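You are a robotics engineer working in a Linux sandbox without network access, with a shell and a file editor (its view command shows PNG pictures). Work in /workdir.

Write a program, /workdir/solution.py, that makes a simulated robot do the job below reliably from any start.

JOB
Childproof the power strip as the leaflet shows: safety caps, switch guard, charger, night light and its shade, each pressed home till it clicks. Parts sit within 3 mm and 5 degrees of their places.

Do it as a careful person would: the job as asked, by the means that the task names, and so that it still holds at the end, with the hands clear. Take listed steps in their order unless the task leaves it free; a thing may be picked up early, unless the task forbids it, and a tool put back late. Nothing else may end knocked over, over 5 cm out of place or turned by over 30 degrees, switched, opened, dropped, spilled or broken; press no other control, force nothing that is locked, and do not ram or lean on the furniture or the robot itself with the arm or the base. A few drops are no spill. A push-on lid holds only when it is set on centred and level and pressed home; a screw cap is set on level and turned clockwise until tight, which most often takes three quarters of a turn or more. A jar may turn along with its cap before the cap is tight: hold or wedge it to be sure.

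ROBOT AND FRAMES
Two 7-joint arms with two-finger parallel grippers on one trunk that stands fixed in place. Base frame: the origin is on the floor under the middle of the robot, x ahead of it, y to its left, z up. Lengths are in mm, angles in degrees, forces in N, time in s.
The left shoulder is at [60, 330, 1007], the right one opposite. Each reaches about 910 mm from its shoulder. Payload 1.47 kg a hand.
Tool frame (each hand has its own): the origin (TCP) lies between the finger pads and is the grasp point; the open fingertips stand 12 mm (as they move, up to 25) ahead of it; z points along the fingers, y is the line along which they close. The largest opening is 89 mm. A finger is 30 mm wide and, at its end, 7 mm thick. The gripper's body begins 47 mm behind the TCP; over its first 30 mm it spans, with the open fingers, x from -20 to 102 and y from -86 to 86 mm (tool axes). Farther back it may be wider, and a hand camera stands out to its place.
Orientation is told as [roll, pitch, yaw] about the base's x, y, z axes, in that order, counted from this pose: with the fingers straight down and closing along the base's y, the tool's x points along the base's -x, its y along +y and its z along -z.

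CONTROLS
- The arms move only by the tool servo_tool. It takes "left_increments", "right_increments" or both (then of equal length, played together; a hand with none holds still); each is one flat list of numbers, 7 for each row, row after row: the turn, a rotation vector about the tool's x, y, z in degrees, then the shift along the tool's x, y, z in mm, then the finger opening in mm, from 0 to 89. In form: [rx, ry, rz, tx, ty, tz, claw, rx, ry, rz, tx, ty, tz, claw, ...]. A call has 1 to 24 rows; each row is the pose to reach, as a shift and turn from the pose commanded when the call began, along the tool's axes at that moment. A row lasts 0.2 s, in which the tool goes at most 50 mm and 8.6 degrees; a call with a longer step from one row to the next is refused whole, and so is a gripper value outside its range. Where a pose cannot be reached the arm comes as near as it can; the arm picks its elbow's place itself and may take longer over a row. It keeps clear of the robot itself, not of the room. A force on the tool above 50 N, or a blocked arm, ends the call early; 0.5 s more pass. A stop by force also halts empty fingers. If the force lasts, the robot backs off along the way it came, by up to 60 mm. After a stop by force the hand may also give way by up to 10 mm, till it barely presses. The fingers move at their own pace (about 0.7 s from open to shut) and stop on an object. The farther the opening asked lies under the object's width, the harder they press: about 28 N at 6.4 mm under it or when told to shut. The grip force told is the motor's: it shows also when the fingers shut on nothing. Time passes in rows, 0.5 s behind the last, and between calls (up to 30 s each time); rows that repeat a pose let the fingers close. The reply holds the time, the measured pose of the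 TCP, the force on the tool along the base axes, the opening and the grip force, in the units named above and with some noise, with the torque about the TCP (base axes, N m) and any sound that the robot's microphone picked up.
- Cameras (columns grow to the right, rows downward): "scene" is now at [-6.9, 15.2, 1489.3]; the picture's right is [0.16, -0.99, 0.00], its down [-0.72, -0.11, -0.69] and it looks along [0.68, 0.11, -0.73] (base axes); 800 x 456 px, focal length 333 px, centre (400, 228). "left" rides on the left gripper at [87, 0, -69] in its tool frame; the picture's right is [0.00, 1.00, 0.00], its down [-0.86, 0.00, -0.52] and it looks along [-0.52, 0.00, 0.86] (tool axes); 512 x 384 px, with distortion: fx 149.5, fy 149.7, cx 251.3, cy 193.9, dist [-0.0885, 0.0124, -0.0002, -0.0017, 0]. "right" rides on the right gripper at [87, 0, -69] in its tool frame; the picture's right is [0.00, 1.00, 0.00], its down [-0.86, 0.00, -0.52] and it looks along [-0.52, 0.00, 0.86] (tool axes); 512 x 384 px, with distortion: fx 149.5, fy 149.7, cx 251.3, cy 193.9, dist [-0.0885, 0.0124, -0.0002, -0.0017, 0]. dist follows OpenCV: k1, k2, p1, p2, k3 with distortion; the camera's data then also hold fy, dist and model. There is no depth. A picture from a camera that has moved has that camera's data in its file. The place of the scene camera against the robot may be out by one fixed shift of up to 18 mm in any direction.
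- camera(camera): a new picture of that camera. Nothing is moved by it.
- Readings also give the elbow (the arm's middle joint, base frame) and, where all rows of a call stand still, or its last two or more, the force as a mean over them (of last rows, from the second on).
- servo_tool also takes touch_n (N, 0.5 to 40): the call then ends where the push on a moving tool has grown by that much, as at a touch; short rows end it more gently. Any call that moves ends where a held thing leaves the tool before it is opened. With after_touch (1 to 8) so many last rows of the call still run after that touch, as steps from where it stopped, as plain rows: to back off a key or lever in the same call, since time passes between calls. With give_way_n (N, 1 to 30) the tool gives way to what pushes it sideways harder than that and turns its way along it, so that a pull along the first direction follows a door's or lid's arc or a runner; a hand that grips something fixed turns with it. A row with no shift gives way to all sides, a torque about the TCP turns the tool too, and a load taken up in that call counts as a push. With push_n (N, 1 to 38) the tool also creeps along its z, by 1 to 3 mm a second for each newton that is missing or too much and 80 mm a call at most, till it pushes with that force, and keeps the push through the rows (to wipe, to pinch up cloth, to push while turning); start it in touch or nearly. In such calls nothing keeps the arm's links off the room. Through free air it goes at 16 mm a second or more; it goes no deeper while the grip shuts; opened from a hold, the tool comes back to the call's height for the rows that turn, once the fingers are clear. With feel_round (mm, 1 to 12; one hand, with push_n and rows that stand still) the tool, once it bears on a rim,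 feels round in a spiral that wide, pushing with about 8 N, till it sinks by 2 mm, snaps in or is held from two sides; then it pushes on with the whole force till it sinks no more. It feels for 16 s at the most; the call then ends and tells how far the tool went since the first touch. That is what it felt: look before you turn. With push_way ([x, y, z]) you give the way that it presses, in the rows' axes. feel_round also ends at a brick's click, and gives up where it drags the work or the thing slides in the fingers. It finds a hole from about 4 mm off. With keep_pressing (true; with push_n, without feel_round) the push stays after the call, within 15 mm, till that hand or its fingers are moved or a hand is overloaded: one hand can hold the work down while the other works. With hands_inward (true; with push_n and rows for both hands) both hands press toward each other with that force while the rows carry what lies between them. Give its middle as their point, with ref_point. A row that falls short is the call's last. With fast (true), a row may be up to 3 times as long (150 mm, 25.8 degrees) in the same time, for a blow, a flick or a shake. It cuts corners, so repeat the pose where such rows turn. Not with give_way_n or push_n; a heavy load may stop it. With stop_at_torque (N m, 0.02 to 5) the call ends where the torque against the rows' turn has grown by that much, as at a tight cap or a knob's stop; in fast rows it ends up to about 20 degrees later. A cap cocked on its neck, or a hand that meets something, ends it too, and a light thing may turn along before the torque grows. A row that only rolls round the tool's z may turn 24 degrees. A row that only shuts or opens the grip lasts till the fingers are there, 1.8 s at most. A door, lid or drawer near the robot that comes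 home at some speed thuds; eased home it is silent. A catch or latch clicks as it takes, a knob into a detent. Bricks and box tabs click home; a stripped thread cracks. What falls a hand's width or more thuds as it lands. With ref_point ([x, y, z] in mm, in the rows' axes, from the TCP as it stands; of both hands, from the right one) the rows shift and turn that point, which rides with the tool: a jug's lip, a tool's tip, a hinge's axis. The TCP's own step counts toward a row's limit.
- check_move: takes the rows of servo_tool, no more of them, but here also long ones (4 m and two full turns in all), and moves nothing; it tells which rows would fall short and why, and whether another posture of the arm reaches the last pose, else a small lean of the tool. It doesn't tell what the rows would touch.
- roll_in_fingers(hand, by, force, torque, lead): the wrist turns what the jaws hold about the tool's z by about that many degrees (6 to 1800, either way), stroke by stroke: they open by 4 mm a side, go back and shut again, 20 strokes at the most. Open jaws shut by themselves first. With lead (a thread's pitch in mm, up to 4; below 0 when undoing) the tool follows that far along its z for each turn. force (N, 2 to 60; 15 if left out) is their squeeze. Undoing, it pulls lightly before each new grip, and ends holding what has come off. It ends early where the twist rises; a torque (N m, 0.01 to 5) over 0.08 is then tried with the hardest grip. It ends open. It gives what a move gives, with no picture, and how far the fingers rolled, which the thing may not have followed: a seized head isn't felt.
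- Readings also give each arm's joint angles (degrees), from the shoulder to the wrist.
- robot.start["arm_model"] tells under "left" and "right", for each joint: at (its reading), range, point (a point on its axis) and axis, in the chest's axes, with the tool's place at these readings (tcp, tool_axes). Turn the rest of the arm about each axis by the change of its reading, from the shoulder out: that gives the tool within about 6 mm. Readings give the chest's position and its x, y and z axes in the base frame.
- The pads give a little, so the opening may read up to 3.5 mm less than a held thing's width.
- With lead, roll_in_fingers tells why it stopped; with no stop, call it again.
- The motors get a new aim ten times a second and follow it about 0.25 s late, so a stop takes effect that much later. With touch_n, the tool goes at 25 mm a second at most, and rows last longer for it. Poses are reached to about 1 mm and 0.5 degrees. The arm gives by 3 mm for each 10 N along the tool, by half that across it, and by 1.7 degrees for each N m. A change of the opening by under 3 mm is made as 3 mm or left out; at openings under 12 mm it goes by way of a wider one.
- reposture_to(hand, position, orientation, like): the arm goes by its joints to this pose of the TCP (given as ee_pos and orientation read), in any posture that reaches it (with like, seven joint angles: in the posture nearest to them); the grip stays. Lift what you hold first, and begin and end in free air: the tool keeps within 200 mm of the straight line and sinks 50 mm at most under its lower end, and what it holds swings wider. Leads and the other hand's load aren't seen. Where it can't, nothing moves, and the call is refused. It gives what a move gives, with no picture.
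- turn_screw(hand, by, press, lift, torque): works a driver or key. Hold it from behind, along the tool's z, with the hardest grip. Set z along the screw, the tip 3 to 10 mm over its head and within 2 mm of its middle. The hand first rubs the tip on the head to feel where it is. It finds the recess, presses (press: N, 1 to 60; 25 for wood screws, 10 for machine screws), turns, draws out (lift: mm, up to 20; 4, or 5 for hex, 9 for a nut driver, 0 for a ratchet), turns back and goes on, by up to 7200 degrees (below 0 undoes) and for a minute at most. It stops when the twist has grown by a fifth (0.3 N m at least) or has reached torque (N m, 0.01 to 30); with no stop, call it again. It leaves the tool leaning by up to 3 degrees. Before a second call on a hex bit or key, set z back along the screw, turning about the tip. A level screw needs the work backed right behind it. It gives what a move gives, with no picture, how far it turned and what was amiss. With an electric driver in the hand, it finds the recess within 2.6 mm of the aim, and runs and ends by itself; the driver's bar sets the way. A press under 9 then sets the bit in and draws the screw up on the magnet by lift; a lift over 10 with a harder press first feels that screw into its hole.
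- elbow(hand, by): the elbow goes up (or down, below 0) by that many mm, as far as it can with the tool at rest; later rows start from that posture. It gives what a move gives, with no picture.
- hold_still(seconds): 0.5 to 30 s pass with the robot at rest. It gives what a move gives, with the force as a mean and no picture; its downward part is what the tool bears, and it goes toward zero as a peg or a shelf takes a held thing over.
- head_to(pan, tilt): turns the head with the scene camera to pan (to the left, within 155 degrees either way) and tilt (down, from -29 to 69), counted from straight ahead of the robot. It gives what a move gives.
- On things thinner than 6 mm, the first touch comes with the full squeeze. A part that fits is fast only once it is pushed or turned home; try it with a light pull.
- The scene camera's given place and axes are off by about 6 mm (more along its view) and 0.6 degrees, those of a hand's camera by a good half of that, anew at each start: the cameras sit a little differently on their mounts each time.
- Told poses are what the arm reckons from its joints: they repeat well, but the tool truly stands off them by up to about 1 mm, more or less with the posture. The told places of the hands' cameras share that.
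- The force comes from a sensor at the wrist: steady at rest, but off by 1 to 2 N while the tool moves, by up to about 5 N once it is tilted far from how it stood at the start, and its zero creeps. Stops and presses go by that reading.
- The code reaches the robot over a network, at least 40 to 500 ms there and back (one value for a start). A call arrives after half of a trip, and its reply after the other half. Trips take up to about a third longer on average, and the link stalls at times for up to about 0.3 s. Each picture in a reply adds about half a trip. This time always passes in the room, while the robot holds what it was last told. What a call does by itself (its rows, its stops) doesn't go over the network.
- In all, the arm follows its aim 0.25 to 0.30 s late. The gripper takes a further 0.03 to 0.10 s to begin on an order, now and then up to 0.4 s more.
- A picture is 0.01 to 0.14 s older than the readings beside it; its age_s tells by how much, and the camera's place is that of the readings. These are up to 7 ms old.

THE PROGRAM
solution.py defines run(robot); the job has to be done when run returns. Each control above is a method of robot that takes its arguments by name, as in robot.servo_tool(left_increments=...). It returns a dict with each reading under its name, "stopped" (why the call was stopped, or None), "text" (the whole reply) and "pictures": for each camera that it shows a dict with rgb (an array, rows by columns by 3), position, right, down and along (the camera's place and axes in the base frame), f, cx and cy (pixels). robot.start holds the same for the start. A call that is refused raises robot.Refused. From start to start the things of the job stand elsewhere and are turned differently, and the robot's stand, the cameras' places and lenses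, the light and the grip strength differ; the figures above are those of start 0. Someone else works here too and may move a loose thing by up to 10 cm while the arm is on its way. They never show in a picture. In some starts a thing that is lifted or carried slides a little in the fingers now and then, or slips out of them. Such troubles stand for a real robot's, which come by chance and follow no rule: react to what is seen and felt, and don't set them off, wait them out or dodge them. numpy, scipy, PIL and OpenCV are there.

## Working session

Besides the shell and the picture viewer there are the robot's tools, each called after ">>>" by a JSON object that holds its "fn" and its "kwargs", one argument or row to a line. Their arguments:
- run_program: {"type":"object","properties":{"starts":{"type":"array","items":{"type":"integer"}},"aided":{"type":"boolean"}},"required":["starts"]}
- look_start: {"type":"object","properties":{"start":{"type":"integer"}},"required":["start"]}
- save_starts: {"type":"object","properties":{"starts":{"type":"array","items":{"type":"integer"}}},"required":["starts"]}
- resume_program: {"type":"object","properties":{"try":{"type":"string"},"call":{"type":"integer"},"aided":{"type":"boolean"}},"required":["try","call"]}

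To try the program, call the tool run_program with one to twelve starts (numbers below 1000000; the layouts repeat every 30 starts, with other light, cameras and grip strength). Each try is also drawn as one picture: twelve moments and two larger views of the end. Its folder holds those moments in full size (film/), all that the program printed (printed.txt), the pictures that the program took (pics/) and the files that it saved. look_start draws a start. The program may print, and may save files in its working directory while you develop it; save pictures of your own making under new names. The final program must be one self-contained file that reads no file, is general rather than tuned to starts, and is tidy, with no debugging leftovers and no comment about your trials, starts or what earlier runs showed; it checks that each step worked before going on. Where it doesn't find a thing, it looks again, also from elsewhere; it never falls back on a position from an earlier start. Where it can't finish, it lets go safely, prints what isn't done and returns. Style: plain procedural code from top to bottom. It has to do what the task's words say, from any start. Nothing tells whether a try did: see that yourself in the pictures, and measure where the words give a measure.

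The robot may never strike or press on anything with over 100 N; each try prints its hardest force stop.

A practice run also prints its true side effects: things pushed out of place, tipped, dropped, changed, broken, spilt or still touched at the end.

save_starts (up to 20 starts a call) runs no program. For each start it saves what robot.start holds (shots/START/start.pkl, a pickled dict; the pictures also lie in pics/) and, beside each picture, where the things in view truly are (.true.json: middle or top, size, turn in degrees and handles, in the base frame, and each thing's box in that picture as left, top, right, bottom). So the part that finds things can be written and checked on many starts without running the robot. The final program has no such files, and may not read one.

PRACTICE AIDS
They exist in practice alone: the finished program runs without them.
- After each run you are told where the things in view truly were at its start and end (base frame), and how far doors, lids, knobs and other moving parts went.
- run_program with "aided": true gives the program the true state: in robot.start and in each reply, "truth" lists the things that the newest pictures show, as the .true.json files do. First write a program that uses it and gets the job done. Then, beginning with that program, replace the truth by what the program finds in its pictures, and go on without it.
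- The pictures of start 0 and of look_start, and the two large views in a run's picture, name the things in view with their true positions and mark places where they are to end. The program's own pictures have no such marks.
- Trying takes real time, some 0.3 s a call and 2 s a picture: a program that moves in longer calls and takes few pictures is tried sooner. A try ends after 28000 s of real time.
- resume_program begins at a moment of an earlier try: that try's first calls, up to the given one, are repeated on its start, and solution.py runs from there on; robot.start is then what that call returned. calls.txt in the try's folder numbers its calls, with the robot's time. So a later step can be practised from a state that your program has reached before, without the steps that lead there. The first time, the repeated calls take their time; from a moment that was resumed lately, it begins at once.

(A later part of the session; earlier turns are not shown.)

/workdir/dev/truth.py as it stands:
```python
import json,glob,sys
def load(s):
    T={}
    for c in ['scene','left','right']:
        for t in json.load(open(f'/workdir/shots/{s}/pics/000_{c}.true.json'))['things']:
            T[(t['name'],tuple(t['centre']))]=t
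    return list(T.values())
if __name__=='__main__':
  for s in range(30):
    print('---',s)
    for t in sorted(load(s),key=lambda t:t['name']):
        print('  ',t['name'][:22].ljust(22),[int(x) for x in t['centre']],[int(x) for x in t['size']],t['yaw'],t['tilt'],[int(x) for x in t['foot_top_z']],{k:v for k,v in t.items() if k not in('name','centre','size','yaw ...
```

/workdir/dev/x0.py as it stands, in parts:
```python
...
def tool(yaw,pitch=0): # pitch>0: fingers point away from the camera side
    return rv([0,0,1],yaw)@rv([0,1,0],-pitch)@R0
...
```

>>> {"fn": "run_program", "kwargs": {
  "starts": [0,1,3,4,7,8,13,16,19,21,24,28],
  "aided": true
}}

```text
start 0: the program crashed; ended at 81 s after 61 calls; force stops 0; side effects: none; picture: runs/007_start0/film.png
truly, at the start (base frame, mm): power strip middle [674.0, 121.0, 767.0], turned 134.0 degrees; outlet safety cap middle [655.0, 415.0, 761.0], turned -86.0 degrees; outlet safety cap middle [700.0, 325.0, 761.0], turned 3.0 degrees; outlet safety cap middle [857.0, -7.0, 752.0], turned -30.0 degrees; outlet safety cap middle [654.0, -262.0, 752.0], turned 56.0 degrees; switch guard middle [815.0, -180.0, 775.0], turned -78.0 degrees; wall charger middle [847.0, -249.0, 761.0], turned -88.0 degrees; plug-in night light middle [680.0, 515.0, 762.0], turned 23.0 degrees; night light shade middle [815.0, 320.0, 782.0], turned -90.0 degrees; left plug parts board middle [730.0, 370.0, 753.0], turned -90.0 degrees
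truly, at the end (base frame, mm): power strip middle [674.0, 121.0, 767.0], turned 134.0 degrees; outlet safety cap middle [655.0, 415.0, 761.0], turned -86.0 degrees; outlet safety cap middle [700.0, 325.0, 761.0], turned 3.0 degrees; outlet safety cap middle [857.0, -7.0, 752.0], turned -30.0 degrees; outlet safety cap middle [654.0, -262.0, 752.0], turned 56.0 degrees; switch guard middle [815.0, -180.0, 775.0], turned -78.0 degrees; wall charger middle [847.0, -249.0, 761.0], turned -88.0 degrees; plug-in night light middle [680.0, 515.0, 762.0], turned 23.0 degrees; night light shade middle [815.0, 320.0, 782.0], turned -90.0 degrees; small laundry bin middle [905.0, -386.0, 777.0], turned -90.0 degrees; orange t-shirt middle [917.0, -393.0, 773.0], its own corners (two of the hem, then the upper outer ends) [[862.0, -424.0, 746.0], [873.0, -358.0, 746.0], [898.0, -309.0, 748.0], [944.0, -416.0, 745.0]], the middle of its top edge [917.0, -331.0, 771.0], 21% lying open; right plug parts board middle [730.0, -130.0, 753.0], turned -90.0 degrees; power strip leaflet middle [1019.0, 43.0, 873.0], turned -92.0 degrees
Traceback (most recent call last):
  File "solution.py", line 102, in run
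    if max(t['size'])>70 or (c[1]>s['centre'][1])!=(h=='left'): continue
           ~^^^^^^^^
KeyError: 'size'

start 1: the program crashed; ended at 92 s after 63 calls; force stops 0; side effects: none; picture: runs/007_start1/film.png
truly, at the start (base frame, mm): power strip middle [686.0, 132.0, 767.0], turned -175.0 degrees; outlet safety cap middle [694.0, 492.0, 752.0], turned -104.0 degrees; outlet safety cap middle [534.0, 306.0, 753.0], turned -92.0 degrees; outlet safety cap middle [579.0, -85.0, 761.0], turned -94.0 degrees; outlet safety cap middle [555.0, -10.0, 752.0], turned 41.0 degrees; switch guard middle [741.0, -178.0, 775.0], turned -77.0 degrees; wall charger middle [699.0, -83.0, 777.0], turned -83.0 degrees; plug-in night light middle [788.0, 497.0, 761.0], turned -80.0 degrees; night light shade middle [779.0, 315.0, 782.0], turned -90.0 degrees; right plug parts board middle [655.0, -129.0, 753.0], turned -89.0 degrees; left plug parts board middle [694.0, 365.0, 753.0], turned -90.0 degrees
truly, at the end (base frame, mm): power strip middle [686.0, 132.0, 767.0], turned -175.0 degrees; outlet safety cap middle [694.0, 492.0, 752.0], turned -104.0 degrees; outlet safety cap middle [534.0, 306.0, 753.0], turned -92.0 degrees; outlet safety cap middle [579.0, -85.0, 761.0], turned -94.0 degrees; outlet safety cap middle [555.0, -10.0, 752.0], turned 41.0 degrees; switch guard middle [741.0, -178.0, 775.0], turned -77.0 degrees; wall charger middle [699.0, -83.0, 777.0], turned -83.0 degrees; plug-in night light middle [788.0, 497.0, 761.0], turned -80.0 degrees; night light shade middle [779.0, 315.0, 782.0], turned -90.0 degrees; right plug parts board middle [655.0, -129.0, 753.0], turned -89.0 degrees; small laundry bin middle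 [855.0, -385.0, 777.0], turned -90.0 degrees; orange t-shirt middle [867.0, -393.0, 773.0], its own corners (two of the hem, then the upper outer ends) [[812.0, -423.0, 746.0], [823.0, -358.0, 746.0], [848.0, -308.0, 748.0], [894.0, -416.0, 745.0]], the middle of its top edge [867.0, -331.0, 771.0], 21% lying open
Traceback (most recent call last):
  File "solution.py", line 102, in run
    if max(t['size'])>70 or (c[1]>s['centre'][1])!=(h=='left'): continue
           ~^^^^^^^^
KeyError: 'size'

start 3: the program crashed; ended at 93 s after 69 calls; force stops 0; side effects: none; picture: runs/007_start3/film.png
truly, at the start (base frame, mm): power strip middle [602.0, 40.0, 767.0], turned 21.0 degrees; outlet safety cap middle [555.0, 315.0, 761.0], turned -86.0 degrees; outlet safety cap middle [600.0, 225.0, 761.0], turned 3.0 degrees; outlet safety cap middle [505.0, -113.0, 752.0], turned 1.0 degrees; outlet safety cap middle [617.0, -354.0, 752.0], turned 50.0 degrees; switch guard middle [715.0, -280.0, 775.0], turned -78.0 degrees; wall charger middle [787.0, -165.0, 764.0], turned -4.0 degrees; plug-in night light middle [579.0, 423.0, 762.0], turned 19.0 degrees; night light shade middle [715.0, 220.0, 782.0], turned -90.0 degrees; left plug parts board middle [630.0, 270.0, 753.0], turned -90.0 degrees; right plug parts board middle [630.0, -230.0, 753.0], turned -90.0 degrees
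truly, at the end (base frame, mm): power strip middle [602.0, 40.0, 767.0], turned 21.0 degrees; outlet safety cap middle [555.0, 315.0, 761.0], turned -86.0 degrees; outlet safety cap middle [600.0, 225.0, 761.0], turned 3.0 degrees; outlet safety cap middle [505.0, -113.0, 752.0], turned 1.0 degrees; outlet safety cap middle [617.0, -354.0, 752.0], turned 50.0 degrees; switch guard middle [715.0, -280.0, 775.0], turned -78.0 degrees; wall charger middle [787.0, -165.0, 764.0], turned -4.0 degrees; plug-in night light middle [579.0, 423.0, 762.0], turned 19.0 degrees; night light shade middle [715.0, 220.0, 782.0], turned -90.0 degrees; right plug parts board middle [630.0, -230.0, 753.0], turned -90.0 degrees; power strip leaflet middle [919.0, 11.0, 873.0], turned -90.0 degrees; small laundry bin middle [805.0, -485.0, 777.0], turned -90.0 degrees; orange t-shirt middle [817.0, -493.0, 773.0], its own corners (two of the hem, then the upper outer ends) [[762.0, -523.0, 746.0], [773.0, -458.0, 746.0], [798.0, -408.0, 748.0], [844.0, -516.0, 745.0]], the middle of its top edge [817.0, -431.0, 771.0], 21% lying open
Traceback (most recent call last):
  File "solution.py", line 102, in run
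    if max(t['size'])>70 or (c[1]>s['centre'][1])!=(h=='left'): continue
           ~^^^^^^^^
KeyError: 'size'

start 4: the program crashed; ended at 92 s after 63 calls; force stops 0; side effects: none; picture: runs/007_start4/film.png
truly, at the start (base frame, mm): power strip middle [681.0, 117.0, 767.0], turned -158.0 degrees; outlet safety cap middle [696.0, 474.0, 753.0], turned 100.0 degrees; outlet safety cap middle [710.0, 314.0, 761.0], turned 5.0 degrees; outlet safety cap middle [661.0, -75.0, 761.0], turned -104.0 degrees; outlet safety cap middle [692.0, -171.0, 761.0], turned 173.0 degrees; switch guard middle [805.0, -193.0, 775.0], turned -87.0 degrees; wall charger middle [780.0, -93.0, 777.0], turned -93.0 degrees; plug-in night light middle [781.0, 407.0, 775.0], turned -91.0 degrees; night light shade middle [825.0, 314.0, 782.0], turned -88.0 degrees; right plug parts board middle [728.0, -131.0, 753.0], turned -99.0 degrees; left plug parts board middle [738.0, 361.0, 753.0], turned -88.0 degrees
truly, at the end (base frame, mm): power strip middle [681.0, 117.0, 767.0], turned -158.0 degrees; outlet safety cap middle [696.0, 474.0, 753.0], turned 100.0 degrees; outlet safety cap middle [710.0, 314.0, 761.0], turned 5.0 degrees; outlet safety cap middle [661.0, -75.0, 761.0], turned -104.0 degrees; outlet safety cap middle [692.0, -171.0, 761.0], turned 173.0 degrees; switch guard middle [805.0, -193.0, 775.0], turned -87.0 degrees; wall charger middle [780.0, -93.0, 777.0], turned -93.0 degrees; plug-in night light middle [781.0, 407.0, 775.0], turned -91.0 degrees; night light shade middle [825.0, 314.0, 782.0], turned -88.0 degrees; right plug parts board middle [728.0, -131.0, 753.0], turned -99.0 degrees; small laundry bin middle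 [905.0, -385.0, 777.0], turned -90.0 degrees; orange t-shirt middle [917.0, -393.0, 773.0], its own corners (two of the hem, then the upper outer ends) [[862.0, -423.0, 746.0], [873.0, -358.0, 746.0], [898.0, -308.0, 748.0], [944.0, -416.0, 745.0]], the middle of its top edge [917.0, -331.0, 771.0], 21% lying open; power strip leaflet middle [1003.0, 101.0, 873.0], turned -94.0 degrees
Traceback (most recent call last):
  File "solution.py", line 102, in run
    if max(t['size'])>70 or (c[1]>s['centre'][1])!=(h=='left'): continue
           ~^^^^^^^^
KeyError: 'size'

start 7: the program crashed; ended at 114 s after 69 calls; force stops 0; side effects: none; picture: runs/007_start7/film.png
truly, at the start (base frame, mm): power strip middle [616.0, 85.0, 767.0], turned -92.0 degrees; outlet safety cap middle [555.0, 365.0, 761.0], turned -86.0 degrees; outlet safety cap middle [600.0, 275.0, 761.0], turned 3.0 degrees; outlet safety cap middle [509.0, -288.0, 752.0], turned -45.0 degrees; outlet safety cap middle [568.0, -216.0, 761.0], turned 174.0 degrees; switch guard middle [682.0, -236.0, 775.0], turned -86.0 degrees; wall charger middle [788.0, -115.0, 759.0], turned 47.0 degrees; plug-in night light middle [688.0, 490.0, 762.0], turned 1.0 degrees; night light shade middle [715.0, 270.0, 782.0], turned -90.0 degrees; left plug parts board middle [630.0, 320.0, 753.0], turned -90.0 degrees; right plug parts board middle [604.0, -175.0, 753.0], turned -98.0 degrees
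truly, at the end (base frame, mm): power strip middle [616.0, 85.0, 767.0], turned -92.0 degrees; outlet safety cap middle [555.0, 365.0, 761.0], turned -86.0 degrees; outlet safety cap middle [600.0, 275.0, 761.0], turned 3.0 degrees; outlet safety cap middle [509.0, -288.0, 752.0], turned -45.0 degrees; outlet safety cap middle [568.0, -216.0, 761.0], turned 174.0 degrees; switch guard middle [682.0, -236.0, 775.0], turned -86.0 degrees; wall charger middle [788.0, -115.0, 759.0], turned 47.0 degrees; plug-in night light middle [688.0, 490.0, 762.0], turned 1.0 degrees; night light shade middle [715.0, 270.0, 782.0], turned -90.0 degrees; right plug parts board middle [604.0, -175.0, 753.0], turned -98.0 degrees; small laundry bin middle [805.0, -435.0, 777.0], turned -90.0 degrees; power strip leaflet middle [911.0, 76.0, 873.0], turned -87.0 degrees; orange t-shirt middle [817.0, -443.0, 773.0], its own corners (two of the hem, then the upper outer ends) [[762.0, -473.0, 746.0], [773.0, -408.0, 746.0], [798.0, -358.0, 748.0], [844.0, -466.0, 745.0]], the middle of its top edge [817.0, -381.0, 771.0], 21% lying open; left plug parts board middle [630.0, 320.0, 753.0], turned -90.0 degrees
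Traceback (most recent call last):
  File "solution.py", line 102, in run
    if max(t['size'])>70 or (c[1]>s['centre'][1])!=(h=='left'): continue
           ~^^^^^^^^
KeyError: 'size'

start 8: the program crashed; ended at 84 s after 65 calls; force stops 0; side effects: none; picture: runs/007_start8/film.png
truly, at the start (base frame, mm): power strip middle [660.0, 70.0, 767.0], turned -90.0 degrees; outlet safety cap middle [536.0, 370.0, 761.0], turned -89.0 degrees; outlet safety cap middle [576.0, 278.0, 761.0], turned 0.0 degrees; outlet safety cap middle [485.0, -253.0, 752.0], turned 111.0 degrees; outlet safety cap middle [611.0, -222.0, 761.0], turned -176.0 degrees; switch guard middle [726.0, -223.0, 775.0], turned -76.0 degrees; wall charger middle [683.0, -130.0, 777.0], turned -82.0 degrees; plug-in night light middle [620.0, 474.0, 762.0], turned 68.0 degrees; night light shade middle [690.0, 267.0, 782.0], turned -93.0 degrees; left plug parts board middle [608.0, 322.0, 753.0], turned -93.0 degrees
truly, at the end (base frame, mm): power strip middle [660.0, 70.0, 767.0], turned -90.0 degrees; outlet safety cap middle [536.0, 370.0, 761.0], turned -89.0 degrees; outlet safety cap middle [576.0, 278.0, 761.0], turned 0.0 degrees; outlet safety cap middle [485.0, -253.0, 752.0], turned 111.0 degrees; outlet safety cap middle [611.0, -222.0, 761.0], turned -176.0 degrees; switch guard middle [726.0, -223.0, 775.0], turned -76.0 degrees; wall charger middle [683.0, -130.0, 777.0], turned -82.0 degrees; plug-in night light middle [620.0, 474.0, 762.0], turned 68.0 degrees; night light shade middle [690.0, 267.0, 782.0], turned -93.0 degrees; right plug parts board middle [640.0, -176.0, 753.0], turned -88.0 degrees; small laundry bin middle [805.0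, -435.0, 777.0], turned -90.0 degrees; power strip leaflet middle [934.0, -22.0, 873.0], turned -93.0 degrees; orange t-shirt middle [817.0, -443.0, 773.0], its own corners (two of the hem, then the upper outer ends) [[762.0, -473.0, 746.0], [773.0, -408.0, 746.0], [798.0, -358.0, 748.0], [844.0, -466.0, 745.0]], the middle of its top edge [817.0, -381.0, 771.0], 21% lying open; left plug parts board middle [608.0, 322.0, 753.0], turned -93.0 degrees
Traceback (most recent call last):
  File "solution.py", line 102, in run
    if max(t['size'])>70 or (c[1]>s['centre'][1])!=(h=='left'): continue
           ~^^^^^^^^
KeyError: 'size'

start 13: the program crashed; ended at 95 s after 69 calls; force stops 0; side effects: none; picture: runs/007_start13/film.png
truly, at the start (base frame, mm): power strip middle [572.0, 137.0, 767.0], turned 12.0 degrees; outlet safety cap middle [622.0, 544.0, 752.0], turned 89.0 degrees; outlet safety cap middle [749.0, 276.0, 752.0], turned 100.0 degrees; outlet safety cap middle [602.0, -127.0, 761.0], turned 110.0 degrees; outlet safety cap middle [636.0, -207.0, 752.0], turned -71.0 degrees; switch guard middle [715.0, -130.0, 775.0], turned -78.0 degrees; wall charger middle [675.0, -35.0, 777.0], turned -84.0 degrees; plug-in night light middle [471.0, 572.0, 761.0], turned -57.0 degrees; night light shade middle [715.0, 370.0, 782.0], turned -90.0 degrees; left plug parts board middle [630.0, 420.0, 753.0], turned -90.0 degrees
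truly, at the end (base frame, mm): power strip middle [572.0, 137.0, 767.0], turned 12.0 degrees; outlet safety cap middle [622.0, 544.0, 752.0], turned 89.0 degrees; outlet safety cap middle [749.0, 276.0, 752.0], turned 100.0 degrees; outlet safety cap middle [602.0, -127.0, 761.0], turned 110.0 degrees; outlet safety cap middle [636.0, -207.0, 752.0], turned -71.0 degrees; switch guard middle [715.0, -130.0, 775.0], turned -78.0 degrees; wall charger middle [675.0, -35.0, 777.0], turned -84.0 degrees; plug-in night light middle [471.0, 572.0, 761.0], turned -57.0 degrees; night light shade middle [715.0, 370.0, 782.0], turned -90.0 degrees; right plug parts board middle [630.0, -80.0, 753.0], turned -90.0 degrees; small laundry bin middle [805.0, -335.0, 777.0], turned -90.0 degrees; orange t-shirt middle [817.0, -343.0, 773.0], its own corners (two of the hem, then the upper outer ends) [[762.0, -373.0, 746.0], [773.0, -308.0, 746.0], [798.0, -258.0, 748.0], [844.0, -366.0, 745.0]], the middle of its top edge [817.0, -281.0, 771.0], 21% lying open; power strip leaflet middle [920.0, 86.0, 873.0], turned -79.0 degrees; left plug parts board middle [630.0, 420.0, 753.0], turned -90.0 degrees
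Traceback (most recent call last):
  File "solution.py", line 102, in run
    if max(t['size'])>70 or (c[1]>s['centre'][1])!=(h=='left'): continue
           ~^^^^^^^^
KeyError: 'size'

start 16: the program crashed; ended at 110 s after 63 calls; force stops 0; side effects: none; picture: runs/007_start16/film.png
truly, at the start (base frame, mm): power strip middle [664.0, 105.0, 767.0], turned -29.0 degrees; outlet safety cap middle [654.0, 490.0, 753.0], turned 43.0 degrees; outlet safety cap middle [533.0, 501.0, 752.0], turned 28.0 degrees; outlet safety cap middle [605.0, -85.0, 761.0], turned -95.0 degrees; outlet safety cap middle [792.0, -243.0, 755.0], turned 0.0 degrees; switch guard middle [765.0, -180.0, 775.0], turned -78.0 degrees; wall charger middle [725.0, -85.0, 777.0], turned -84.0 degrees; plug-in night light middle [725.0, 415.0, 775.0], turned -93.0 degrees; night light shade middle [765.0, 320.0, 782.0], turned -90.0 degrees; right plug parts board middle [680.0, -130.0, 753.0], turned -90.0 degrees; left plug parts board middle [680.0, 370.0, 753.0], turned -90.0 degrees
truly, at the end (base frame, mm): power strip middle [664.0, 105.0, 767.0], turned -29.0 degrees; outlet safety cap middle [654.0, 490.0, 753.0], turned 43.0 degrees; outlet safety cap middle [533.0, 501.0, 752.0], turned 28.0 degrees; outlet safety cap middle [605.0, -85.0, 761.0], turned -95.0 degrees; outlet safety cap middle [792.0, -243.0, 755.0], turned 0.0 degrees; switch guard middle [765.0, -180.0, 775.0], turned -78.0 degrees; wall charger middle [725.0, -85.0, 777.0], turned -84.0 degrees; plug-in night light middle [725.0, 415.0, 775.0], turned -93.0 degrees; night light shade middle [775.0, 400.0, 782.0], turned -150.0 degrees; right plug parts board middle [680.0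, -130.0, 753.0], turned -90.0 degrees; small laundry bin middle [855.0, -385.0, 777.0], turned -90.0 degrees; orange t-shirt middle [867.0, -393.0, 773.0], its own corners (two of the hem, then the upper outer ends) [[812.0, -423.0, 746.0], [823.0, -358.0, 746.0], [848.0, -308.0, 748.0], [894.0, -416.0, 745.0]], the middle of its top edge [867.0, -331.0, 771.0], 21% lying open; power strip leaflet middle [990.0, 69.0, 873.0], turned -102.0 degrees
Traceback (most recent call last):
  File "solution.py", line 102, in run
    if max(t['size'])>70 or (c[1]>s['centre'][1])!=(h=='left'): continue
           ~^^^^^^^^
KeyError: 'size'

start 19: the program crashed; ended at 95 s after 69 calls; force stops 0; side effects: none; picture: runs/007_start19/film.png
truly, at the start (base frame, mm): power strip middle [625.0, -1.0, 767.0], turned 17.0 degrees; outlet safety cap middle [470.0, 276.0, 752.0], turned 10.0 degrees; outlet safety cap middle [609.0, 350.0, 752.0], turned 177.0 degrees; outlet safety cap middle [531.0, -160.0, 752.0], turned 142.0 degrees; outlet safety cap middle [678.0, -233.0, 761.0], turned 35.0 degrees; switch guard middle [715.0, -330.0, 775.0], turned -78.0 degrees; wall charger middle [601.0, -432.0, 760.0], turned 172.0 degrees; plug-in night light middle [732.0, 355.0, 762.0], turned -80.0 degrees; night light shade middle [715.0, 170.0, 782.0], turned -90.0 degrees; left plug parts board middle [630.0, 220.0, 753.0], turned -90.0 degrees; right plug parts board middle [630.0, -280.0, 753.0], turned -90.0 degrees
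truly, at the end (base frame, mm): power strip middle [625.0, -1.0, 767.0], turned 17.0 degrees; outlet safety cap middle [470.0, 276.0, 752.0], turned 10.0 degrees; outlet safety cap middle [609.0, 350.0, 752.0], turned 177.0 degrees; outlet safety cap middle [531.0, -160.0, 752.0], turned 142.0 degrees; outlet safety cap middle [678.0, -233.0, 761.0], turned 35.0 degrees; switch guard middle [715.0, -330.0, 775.0], turned -78.0 degrees; wall charger middle [601.0, -432.0, 760.0], turned 172.0 degrees; plug-in night light middle [732.0, 355.0, 762.0], turned -80.0 degrees; night light shade middle [715.0, 170.0, 782.0], turned -90.0 degrees; right plug parts board middle [630.0, -280.0, 753.0], turned -90.0 degrees; small laundry bin middle [805.0, -535.0, 777.0], turned -90.0 degrees; orange t-shirt middle [817.0, -543.0, 773.0], its own corners (two of the hem, then the upper outer ends) [[762.0, -573.0, 746.0], [773.0, -508.0, 746.0], [798.0, -458.0, 748.0], [844.0, -566.0, 745.0]], the middle of its top edge [817.0, -481.0, 771.0], 21% lying open
Traceback (most recent call last):
  File "solution.py", line 102, in run
    if max(t['size'])>70 or (c[1]>s['centre'][1])!=(h=='left'): continue
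           ~^^^^^^^^
KeyError: 'size'

start 21: the program crashed; ended at 86 s after 63 calls; force stops 0; side effects: none; picture: runs/007_start21/film.png
truly, at the start (base frame, mm): power strip middle [718.0, -138.0, 767.0], turned 94.0 degrees; outlet safety cap middle [478.0, 101.0, 752.0], turned 146.0 degrees; outlet safety cap middle [707.0, 246.0, 752.0], turned 135.0 degrees; outlet safety cap middle [605.0, -518.0, 752.0], turned 152.0 degrees; outlet safety cap middle [538.0, -243.0, 752.0], turned -178.0 degrees; switch guard middle [715.0, -430.0, 775.0], turned -78.0 degrees; wall charger middle [675.0, -335.0, 777.0], turned -84.0 degrees; plug-in night light middle [448.0, 170.0, 761.0], turned 13.0 degrees; night light shade middle [715.0, 70.0, 782.0], turned -90.0 degrees; left plug parts board middle [630.0, 120.0, 753.0], turned -90.0 degrees; right plug parts board middle [630.0, -380.0, 753.0], turned -90.0 degrees
truly, at the end (base frame, mm): power strip middle [718.0, -138.0, 767.0], turned 94.0 degrees; outlet safety cap middle [478.0, 101.0, 752.0], turned 146.0 degrees; outlet safety cap middle [707.0, 246.0, 752.0], turned 135.0 degrees; outlet safety cap middle [605.0, -518.0, 752.0], turned 152.0 degrees; outlet safety cap middle [538.0, -243.0, 752.0], turned -178.0 degrees; switch guard middle [715.0, -430.0, 775.0], turned -78.0 degrees; wall charger middle [675.0, -335.0, 777.0], turned -84.0 degrees; plug-in night light middle [448.0, 170.0, 761.0], turned 13.0 degrees; night light shade middle [715.0, 70.0, 782.0], turned -90.0 degrees; right plug parts board middle [630.0, -380.0, 753.0], turned -90.0 degrees; small laundry bin middle [805.0, -635.0, 777.0], turned -90.0 degrees; power strip leaflet middle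 [926.0, -206.0, 873.0], turned -91.0 degrees; orange t-shirt middle [817.0, -643.0, 773.0], its own corners (two of the hem, then the upper outer ends) [[762.0, -673.0, 746.0], [773.0, -608.0, 746.0], [798.0, -558.0, 748.0], [844.0, -666.0, 745.0]], the middle of its top edge [817.0, -581.0, 771.0], 21% lying open
Traceback (most recent call last):
  File "solution.py", line 102, in run
    if max(t['size'])>70 or (c[1]>s['centre'][1])!=(h=='left'): continue
           ~^^^^^^^^
KeyError: 'size'

start 24: the program crashed; ended at 93 s after 63 calls; force stops 0; side effects: none; picture: runs/007_start24/film.png
truly, at the start (base frame, mm): power strip middle [696.0, 14.0, 767.0], turned -102.0 degrees; outlet safety cap middle [526.0, 312.0, 761.0], turned -85.0 degrees; outlet safety cap middle [759.0, 342.0, 752.0], turned 169.0 degrees; outlet safety cap middle [545.0, -187.0, 761.0], turned -95.0 degrees; outlet safety cap middle [468.0, -273.0, 752.0], turned 171.0 degrees; switch guard middle [706.0, -281.0, 775.0], turned -78.0 degrees; wall charger middle [665.0, -186.0, 777.0], turned -84.0 degrees; plug-in night light middle [570.0, 446.0, 765.0], turned 98.0 degrees; night light shade middle [688.0, 221.0, 782.0], turned -89.0 degrees; left plug parts board middle [602.0, 269.0, 753.0], turned -89.0 degrees; right plug parts board middle [620.0, -231.0, 753.0], turned -90.0 degrees
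truly, at the end (base frame, mm): power strip middle [696.0, 14.0, 767.0], turned -102.0 degrees; outlet safety cap middle [526.0, 312.0, 761.0], turned -85.0 degrees; outlet safety cap middle [759.0, 342.0, 752.0], turned 169.0 degrees; outlet safety cap middle [545.0, -187.0, 761.0], turned -95.0 degrees; outlet safety cap middle [468.0, -273.0, 752.0], turned 171.0 degrees; switch guard middle [706.0, -281.0, 775.0], turned -78.0 degrees; wall charger middle [665.0, -186.0, 777.0], turned -84.0 degrees; plug-in night light middle [570.0, 446.0, 765.0], turned 98.0 degrees; night light shade middle [688.0, 221.0, 782.0], turned -89.0 degrees; right plug parts board middle [620.0, -231.0, 753.0], turned -90.0 degrees; small laundry bin middle [805.0, -485.0, 777.0], turned -90.0 degrees; orange t-shirt middle [817.0, -493.0, 773.0], its own corners (two of the hem, then the upper outer ends) [[762.0, -523.0, 746.0], [773.0, -458.0, 746.0], [798.0, -408.0, 748.0], [844.0, -516.0, 745.0]], the middle of its top edge [817.0, -431.0, 771.0], 21% lying open; power strip leaflet middle [922.0, 63.0, 873.0], turned -94.0 degrees; left plug parts board middle [602.0, 269.0, 753.0], turned -89.0 degrees
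Traceback (most recent call last):
  File "solution.py", line 102, in run
    if max(t['size'])>70 or (c[1]>s['centre'][1])!=(h=='left'): continue
           ~^^^^^^^^
KeyError: 'size'

start 28: the program crashed; ended at 88 s after 65 calls; force stops 0; side effects: none; picture: runs/007_start28/film.png
truly, at the start (base frame, mm): power strip middle [667.0, 68.0, 767.0], turned -174.0 degrees; outlet safety cap middle [541.0, 385.0, 752.0], turned -155.0 degrees; outlet safety cap middle [600.0, 225.0, 761.0], turned 3.0 degrees; outlet safety cap middle [538.0, -101.0, 755.0], turned -178.0 degrees; outlet safety cap middle [608.0, -358.0, 752.0], turned 71.0 degrees; switch guard middle [715.0, -280.0, 775.0], turned -78.0 degrees; wall charger middle [687.0, -78.0, 759.0], turned -106.0 degrees; plug-in night light middle [626.0, 434.0, 761.0], turned 42.0 degrees; night light shade middle [715.0, 220.0, 782.0], turned -90.0 degrees; right plug parts board middle [630.0, -230.0, 753.0], turned -90.0 degrees; left plug parts board middle [630.0, 270.0, 753.0], turned -90.0 degrees
truly, at the end (base frame, mm): power strip middle [667.0, 68.0, 767.0], turned -174.0 degrees; outlet safety cap middle [541.0, 385.0, 752.0], turned -155.0 degrees; outlet safety cap middle [600.0, 225.0, 761.0], turned 3.0 degrees; outlet safety cap middle [538.0, -101.0, 755.0], turned -178.0 degrees; outlet safety cap middle [608.0, -358.0, 752.0], turned 71.0 degrees; switch guard middle [715.0, -280.0, 775.0], turned -78.0 degrees; wall charger middle [687.0, -78.0, 759.0], turned -106.0 degrees; plug-in night light middle [626.0, 434.0, 761.0], turned 42.0 degrees; night light shade middle [715.0, 220.0, 782.0], turned -90.0 degrees; right plug parts board middle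 [630.0, -230.0, 753.0], turned -90.0 degrees; power strip leaflet middle [946.0, 65.0, 873.0], turned -88.0 degrees; small laundry bin middle [805.0, -485.0, 777.0], turned -90.0 degrees; orange t-shirt middle [817.0, -493.0, 773.0], its own corners (two of the hem, then the upper outer ends) [[762.0, -523.0, 746.0], [773.0, -458.0, 746.0], [798.0, -408.0, 748.0], [844.0, -516.0, 745.0]], the middle of its top edge [817.0, -431.0, 771.0], 21% lying open; left plug parts board middle [630.0, 270.0, 753.0], turned -90.0 degrees
Traceback (most recent call last):
  File "solution.py", line 102, in run
    if max(t['size'])>70 or (c[1]>s['centre'][1])!=(h=='left'): continue
           ~^^^^^^^^
KeyError: 'size'
```

```bash
cd /workdir; ls runs; df -h . | tail -1; du -sh runs
```

```text
002_start1
004_start0
005_start2
006_start2
007_start0
007_start1
007_start13
007_start16
007_start19
007_start21
007_start24
007_start28
007_start3
007_start4
007_start7
007_start8
/dev/vda        252G  1.7G   80G   3% /
225M	runs
```

```bash
cd /workdir; rm -rf runs/007_*; sed -i "s/max(t\['size'\])>70/max(t.get('size',[99]))>70/" solution.py; cp solution.py dev/collect.py
```

```text
(no output)
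```

>>> {"fn": "run_program", "kwargs": {
  "starts": [0,1,3,7,13,16,19,21,24,28],
  "aided": true
}}

```text
start 0: the program ran to its end; ended at 86 s after 62 calls; force stops 0; side effects: none; picture: runs/008_start0/film.png
truly, at the start (base frame, mm): power strip middle [674.0, 121.0, 767.0], turned 134.0 degrees; outlet safety cap middle [655.0, 415.0, 761.0], turned -86.0 degrees; outlet safety cap middle [700.0, 325.0, 761.0], turned 3.0 degrees; outlet safety cap middle [857.0, -7.0, 752.0], turned -30.0 degrees; outlet safety cap middle [654.0, -262.0, 752.0], turned 56.0 degrees; switch guard middle [815.0, -180.0, 775.0], turned -78.0 degrees; wall charger middle [847.0, -249.0, 761.0], turned -88.0 degrees; plug-in night light middle [680.0, 515.0, 762.0], turned 23.0 degrees; night light shade middle [815.0, 320.0, 782.0], turned -90.0 degrees; left plug parts board middle [730.0, 370.0, 753.0], turned -90.0 degrees
truly, at the end (base frame, mm): power strip middle [674.0, 121.0, 767.0], turned 134.0 degrees; outlet safety cap middle [655.0, 415.0, 761.0], turned -86.0 degrees; outlet safety cap middle [700.0, 325.0, 761.0], turned 3.0 degrees; outlet safety cap middle [857.0, -7.0, 752.0], turned -30.0 degrees; outlet safety cap middle [654.0, -262.0, 752.0], turned 56.0 degrees; switch guard middle [815.0, -180.0, 775.0], turned -78.0 degrees; wall charger middle [847.0, -249.0, 761.0], turned -88.0 degrees; plug-in night light middle [680.0, 515.0, 762.0], turned 23.0 degrees; night light shade middle [815.0, 320.0, 782.0], turned -90.0 degrees

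start 1: the program ran to its end; ended at 96 s after 64 calls; force stops 0; side effects: none; picture: runs/008_start1/film.png
truly, at the start (base frame, mm): power strip middle [686.0, 132.0, 767.0], turned -175.0 degrees; outlet safety cap middle [694.0, 492.0, 752.0], turned -104.0 degrees; outlet safety cap middle [534.0, 306.0, 753.0], turned -92.0 degrees; outlet safety cap middle [579.0, -85.0, 761.0], turned -94.0 degrees; outlet safety cap middle [555.0, -10.0, 752.0], turned 41.0 degrees; switch guard middle [741.0, -178.0, 775.0], turned -77.0 degrees; wall charger middle [699.0, -83.0, 777.0], turned -83.0 degrees; plug-in night light middle [788.0, 497.0, 761.0], turned -80.0 degrees; night light shade middle [779.0, 315.0, 782.0], turned -90.0 degrees; right plug parts board middle [655.0, -129.0, 753.0], turned -89.0 degrees; left plug parts board middle [694.0, 365.0, 753.0], turned -90.0 degrees
truly, at the end (base frame, mm): power strip middle [686.0, 132.0, 767.0], turned -175.0 degrees; outlet safety cap middle [694.0, 492.0, 752.0], turned -104.0 degrees; outlet safety cap middle [534.0, 306.0, 753.0], turned -92.0 degrees; outlet safety cap middle [579.0, -85.0, 761.0], turned -94.0 degrees; outlet safety cap middle [555.0, -10.0, 752.0], turned 41.0 degrees; switch guard middle [741.0, -178.0, 775.0], turned -77.0 degrees; wall charger middle [699.0, -83.0, 777.0], turned -83.0 degrees; plug-in night light middle [788.0, 497.0, 761.0], turned -80.0 degrees; night light shade middle [779.0, 315.0, 782.0], turned -90.0 degrees

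start 3: the program ran to its end; ended at 97 s after 70 calls; force stops 0; side effects: none; picture: runs/008_start3/film.png
truly, at the start (base frame, mm): power strip middle [602.0, 40.0, 767.0], turned 21.0 degrees; outlet safety cap middle [555.0, 315.0, 761.0], turned -86.0 degrees; outlet safety cap middle [600.0, 225.0, 761.0], turned 3.0 degrees; outlet safety cap middle [505.0, -113.0, 752.0], turned 1.0 degrees; outlet safety cap middle [617.0, -354.0, 752.0], turned 50.0 degrees; switch guard middle [715.0, -280.0, 775.0], turned -78.0 degrees; wall charger middle [787.0, -165.0, 764.0], turned -4.0 degrees; plug-in night light middle [579.0, 423.0, 762.0], turned 19.0 degrees; night light shade middle [715.0, 220.0, 782.0], turned -90.0 degrees; left plug parts board middle [630.0, 270.0, 753.0], turned -90.0 degrees; right plug parts board middle [630.0, -230.0, 753.0], turned -90.0 degrees
truly, at the end (base frame, mm): power strip middle [602.0, 40.0, 767.0], turned 21.0 degrees; outlet safety cap middle [555.0, 315.0, 761.0], turned -86.0 degrees; outlet safety cap middle [600.0, 225.0, 761.0], turned 3.0 degrees; outlet safety cap middle [505.0, -113.0, 752.0], turned 1.0 degrees; outlet safety cap middle [617.0, -354.0, 752.0], turned 50.0 degrees; switch guard middle [715.0, -280.0, 775.0], turned -78.0 degrees; wall charger middle [787.0, -165.0, 764.0], turned -4.0 degrees; plug-in night light middle [579.0, 423.0, 762.0], turned 19.0 degrees; night light shade middle [715.0, 220.0, 782.0], turned -90.0 degrees

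start 7: the program ran to its end; ended at 119 s after 70 calls; force stops 0; side effects: none; picture: runs/008_start7/film.png
truly, at the start (base frame, mm): power strip middle [616.0, 85.0, 767.0], turned -92.0 degrees; outlet safety cap middle [555.0, 365.0, 761.0], turned -86.0 degrees; outlet safety cap middle [600.0, 275.0, 761.0], turned 3.0 degrees; outlet safety cap middle [509.0, -288.0, 752.0], turned -45.0 degrees; outlet safety cap middle [568.0, -216.0, 761.0], turned 174.0 degrees; switch guard middle [682.0, -236.0, 775.0], turned -86.0 degrees; wall charger middle [788.0, -115.0, 759.0], turned 47.0 degrees; plug-in night light middle [688.0, 490.0, 762.0], turned 1.0 degrees; night light shade middle [715.0, 270.0, 782.0], turned -90.0 degrees; left plug parts board middle [630.0, 320.0, 753.0], turned -90.0 degrees; right plug parts board middle [604.0, -175.0, 753.0], turned -98.0 degrees
truly, at the end (base frame, mm): power strip middle [616.0, 85.0, 767.0], turned -92.0 degrees; outlet safety cap middle [555.0, 365.0, 761.0], turned -86.0 degrees; outlet safety cap middle [600.0, 275.0, 761.0], turned 3.0 degrees; outlet safety cap middle [509.0, -288.0, 752.0], turned -45.0 degrees; outlet safety cap middle [568.0, -216.0, 761.0], turned 174.0 degrees; switch guard middle [682.0, -236.0, 775.0], turned -86.0 degrees; wall charger middle [788.0, -115.0, 759.0], turned 47.0 degrees; plug-in night light middle [688.0, 490.0, 762.0], turned 1.0 degrees; night light shade middle [715.0, 270.0, 782.0], turned -90.0 degrees; left plug parts board middle [630.0, 320.0, 753.0], turned -90.0 degrees

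start 13: the program ran to its end; ended at 94 s after 70 calls; force stops 0; side effects: none; picture: runs/008_start13/film.png
truly, at the start (base frame, mm): power strip middle [572.0, 137.0, 767.0], turned 12.0 degrees; outlet safety cap middle [622.0, 544.0, 752.0], turned 89.0 degrees; outlet safety cap middle [749.0, 276.0, 752.0], turned 100.0 degrees; outlet safety cap middle [602.0, -127.0, 761.0], turned 110.0 degrees; outlet safety cap middle [636.0, -207.0, 752.0], turned -71.0 degrees; switch guard middle [715.0, -130.0, 775.0], turned -78.0 degrees; wall charger middle [675.0, -35.0, 777.0], turned -84.0 degrees; plug-in night light middle [471.0, 572.0, 761.0], turned -57.0 degrees; night light shade middle [715.0, 370.0, 782.0], turned -90.0 degrees; left plug parts board middle [630.0, 420.0, 753.0], turned -90.0 degrees
truly, at the end (base frame, mm): power strip middle [572.0, 137.0, 767.0], turned 12.0 degrees; outlet safety cap middle [622.0, 544.0, 752.0], turned 89.0 degrees; outlet safety cap middle [749.0, 276.0, 752.0], turned 100.0 degrees; outlet safety cap middle [602.0, -127.0, 761.0], turned 110.0 degrees; outlet safety cap middle [636.0, -207.0, 752.0], turned -71.0 degrees; switch guard middle [715.0, -130.0, 775.0], turned -78.0 degrees; wall charger middle [675.0, -35.0, 777.0], turned -84.0 degrees; plug-in night light middle [471.0, 572.0, 761.0], turned -57.0 degrees; night light shade middle [715.0, 370.0, 782.0], turned -90.0 degrees; left plug parts board middle [630.0, 420.0, 753.0], turned -90.0 degrees

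start 16: the program ran to its end; ended at 107 s after 64 calls; force stops 0; side effects: none; picture: runs/008_start16/film.png
truly, at the start (base frame, mm): power strip middle [664.0, 105.0, 767.0], turned -29.0 degrees; outlet safety cap middle [654.0, 490.0, 753.0], turned 43.0 degrees; outlet safety cap middle [533.0, 501.0, 752.0], turned 28.0 degrees; outlet safety cap middle [605.0, -85.0, 761.0], turned -95.0 degrees; outlet safety cap middle [792.0, -243.0, 755.0], turned 0.0 degrees; switch guard middle [765.0, -180.0, 775.0], turned -78.0 degrees; wall charger middle [725.0, -85.0, 777.0], turned -84.0 degrees; plug-in night light middle [725.0, 415.0, 775.0], turned -93.0 degrees; night light shade middle [765.0, 320.0, 782.0], turned -90.0 degrees; right plug parts board middle [680.0, -130.0, 753.0], turned -90.0 degrees; left plug parts board middle [680.0, 370.0, 753.0], turned -90.0 degrees
truly, at the end (base frame, mm): power strip middle [664.0, 105.0, 767.0], turned -29.0 degrees; outlet safety cap middle [654.0, 490.0, 753.0], turned 43.0 degrees; outlet safety cap middle [533.0, 501.0, 752.0], turned 28.0 degrees; outlet safety cap middle [605.0, -85.0, 761.0], turned -95.0 degrees; outlet safety cap middle [792.0, -243.0, 755.0], turned 0.0 degrees; switch guard middle [765.0, -180.0, 775.0], turned -78.0 degrees; wall charger middle [725.0, -85.0, 777.0], turned -84.0 degrees; plug-in night light middle [725.0, 415.0, 775.0], turned -93.0 degrees; night light shade middle [765.0, 320.0, 782.0], turned -90.0 degrees

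start 19: the program ran to its end; ended at 97 s after 70 calls; force stops 0; side effects: none; picture: runs/008_start19/film.png
truly, at the start (base frame, mm): power strip middle [625.0, -1.0, 767.0], turned 17.0 degrees; outlet safety cap middle [470.0, 276.0, 752.0], turned 10.0 degrees; outlet safety cap middle [609.0, 350.0, 752.0], turned 177.0 degrees; outlet safety cap middle [531.0, -160.0, 752.0], turned 142.0 degrees; outlet safety cap middle [678.0, -233.0, 761.0], turned 35.0 degrees; switch guard middle [715.0, -330.0, 775.0], turned -78.0 degrees; wall charger middle [601.0, -432.0, 760.0], turned 172.0 degrees; plug-in night light middle [732.0, 355.0, 762.0], turned -80.0 degrees; night light shade middle [715.0, 170.0, 782.0], turned -90.0 degrees; left plug parts board middle [630.0, 220.0, 753.0], turned -90.0 degrees; right plug parts board middle [630.0, -280.0, 753.0], turned -90.0 degrees
truly, at the end (base frame, mm): power strip middle [625.0, -1.0, 767.0], turned 17.0 degrees; outlet safety cap middle [470.0, 276.0, 752.0], turned 10.0 degrees; outlet safety cap middle [609.0, 350.0, 752.0], turned 177.0 degrees; outlet safety cap middle [531.0, -160.0, 752.0], turned 142.0 degrees; outlet safety cap middle [678.0, -233.0, 761.0], turned 35.0 degrees; switch guard middle [715.0, -330.0, 775.0], turned -78.0 degrees; wall charger middle [601.0, -432.0, 760.0], turned 172.0 degrees; plug-in night light middle [732.0, 355.0, 762.0], turned -80.0 degrees; night light shade middle [715.0, 170.0, 782.0], turned -90.0 degrees

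start 21: the program ran to its end; ended at 86 s after 64 calls; force stops 0; side effects: none; picture: runs/008_start21/film.png
truly, at the start (base frame, mm): power strip middle [718.0, -138.0, 767.0], turned 94.0 degrees; outlet safety cap middle [478.0, 101.0, 752.0], turned 146.0 degrees; outlet safety cap middle [707.0, 246.0, 752.0], turned 135.0 degrees; outlet safety cap middle [605.0, -518.0, 752.0], turned 152.0 degrees; outlet safety cap middle [538.0, -243.0, 752.0], turned -178.0 degrees; switch guard middle [715.0, -430.0, 775.0], turned -78.0 degrees; wall charger middle [675.0, -335.0, 777.0], turned -84.0 degrees; plug-in night light middle [448.0, 170.0, 761.0], turned 13.0 degrees; night light shade middle [715.0, 70.0, 782.0], turned -90.0 degrees; left plug parts board middle [630.0, 120.0, 753.0], turned -90.0 degrees; right plug parts board middle [630.0, -380.0, 753.0], turned -90.0 degrees
truly, at the end (base frame, mm): power strip middle [718.0, -138.0, 767.0], turned 94.0 degrees; outlet safety cap middle [478.0, 101.0, 752.0], turned 146.0 degrees; outlet safety cap middle [707.0, 246.0, 752.0], turned 135.0 degrees; outlet safety cap middle [605.0, -518.0, 752.0], turned 152.0 degrees; outlet safety cap middle [538.0, -243.0, 752.0], turned -178.0 degrees; switch guard middle [715.0, -430.0, 775.0], turned -78.0 degrees; wall charger middle [675.0, -335.0, 777.0], turned -84.0 degrees; plug-in night light middle [448.0, 170.0, 761.0], turned 13.0 degrees; night light shade middle [715.0, 70.0, 782.0], turned -90.0 degrees; right plug parts board middle [630.0, -380.0, 753.0], turned -90.0 degrees

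start 24: the program ran to its end; ended at 94 s after 64 calls; force stops 0; side effects: none; picture: runs/008_start24/film.png
truly, at the start (base frame, mm): power strip middle [696.0, 14.0, 767.0], turned -102.0 degrees; outlet safety cap middle [526.0, 312.0, 761.0], turned -85.0 degrees; outlet safety cap middle [759.0, 342.0, 752.0], turned 169.0 degrees; outlet safety cap middle [545.0, -187.0, 761.0], turned -95.0 degrees; outlet safety cap middle [468.0, -273.0, 752.0], turned 171.0 degrees; switch guard middle [706.0, -281.0, 775.0], turned -78.0 degrees; wall charger middle [665.0, -186.0, 777.0], turned -84.0 degrees; plug-in night light middle [570.0, 446.0, 765.0], turned 98.0 degrees; night light shade middle [688.0, 221.0, 782.0], turned -89.0 degrees; left plug parts board middle [602.0, 269.0, 753.0], turned -89.0 degrees; right plug parts board middle [620.0, -231.0, 753.0], turned -90.0 degrees
truly, at the end (base frame, mm): power strip middle [696.0, 14.0, 767.0], turned -102.0 degrees; outlet safety cap middle [526.0, 312.0, 761.0], turned -85.0 degrees; outlet safety cap middle [759.0, 342.0, 752.0], turned 169.0 degrees; outlet safety cap middle [545.0, -187.0, 761.0], turned -95.0 degrees; outlet safety cap middle [468.0, -273.0, 752.0], turned 171.0 degrees; switch guard middle [706.0, -281.0, 775.0], turned -78.0 degrees; wall charger middle [665.0, -186.0, 777.0], turned -84.0 degrees; plug-in night light middle [570.0, 446.0, 765.0], turned 98.0 degrees; night light shade middle [688.0, 221.0, 782.0], turned -89.0 degrees; left plug parts board middle [602.0, 269.0, 753.0], turned -89.0 degrees

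start 28: the program ran to its end; ended at 89 s after 66 calls; force stops 0; side effects: none; picture: runs/008_start28/film.png
truly, at the start (base frame, mm): power strip middle [667.0, 68.0, 767.0], turned -174.0 degrees; outlet safety cap middle [541.0, 385.0, 752.0], turned -155.0 degrees; outlet safety cap middle [600.0, 225.0, 761.0], turned 3.0 degrees; outlet safety cap middle [538.0, -101.0, 755.0], turned -178.0 degrees; outlet safety cap middle [608.0, -358.0, 752.0], turned 71.0 degrees; switch guard middle [715.0, -280.0, 775.0], turned -78.0 degrees; wall charger middle [687.0, -78.0, 759.0], turned -106.0 degrees; plug-in night light middle [626.0, 434.0, 761.0], turned 42.0 degrees; night light shade middle [715.0, 220.0, 782.0], turned -90.0 degrees; right plug parts board middle [630.0, -230.0, 753.0], turned -90.0 degrees; left plug parts board middle [630.0, 270.0, 753.0], turned -90.0 degrees
truly, at the end (base frame, mm): power strip middle [667.0, 68.0, 767.0], turned -174.0 degrees; outlet safety cap middle [541.0, 385.0, 752.0], turned -155.0 degrees; outlet safety cap middle [600.0, 225.0, 761.0], turned 3.0 degrees; outlet safety cap middle [538.0, -101.0, 755.0], turned -178.0 degrees; outlet safety cap middle [608.0, -358.0, 752.0], turned 71.0 degrees; switch guard middle [715.0, -280.0, 775.0], turned -78.0 degrees; wall charger middle [687.0, -78.0, 759.0], turned -106.0 degrees; plug-in night light middle [626.0, 434.0, 761.0], turned 42.0 degrees; night light shade middle [715.0, 220.0, 782.0], turned -90.0 degrees
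```

```bash
cd /workdir
cat runs/008_start*/printed.txt | cut -c1-200 | head; python3 - <<'E'
import pickle,cv2,numpy as np
D=pickle.load(open('runs/008_start0/data.pkl','rb'))
print([t for t in D['T'] if 'bin' in t['name']])
L=[l for l in D['L'] if l['tag']=='survey']
cv2.imwrite('pics/a.png',np.vstack([np.hstack([l['pic']['rgb'][:300] for l in L[i:i+3]]) for i in (0,4)]+[np.hstack([D['L'][-k]['pic']['rgb'][:300] for k in (1,2,5)])])[:,:,::-1])
E
```

```text
[{'name': 'small laundry bin', 'centre': [905.0, -386.0, 777.0], 'size': [230.0, 210.0, 75.0], 'yaw': -90.0, 'tilt': 0, 'foot_top_z': [740.0, 815.0]}]
```

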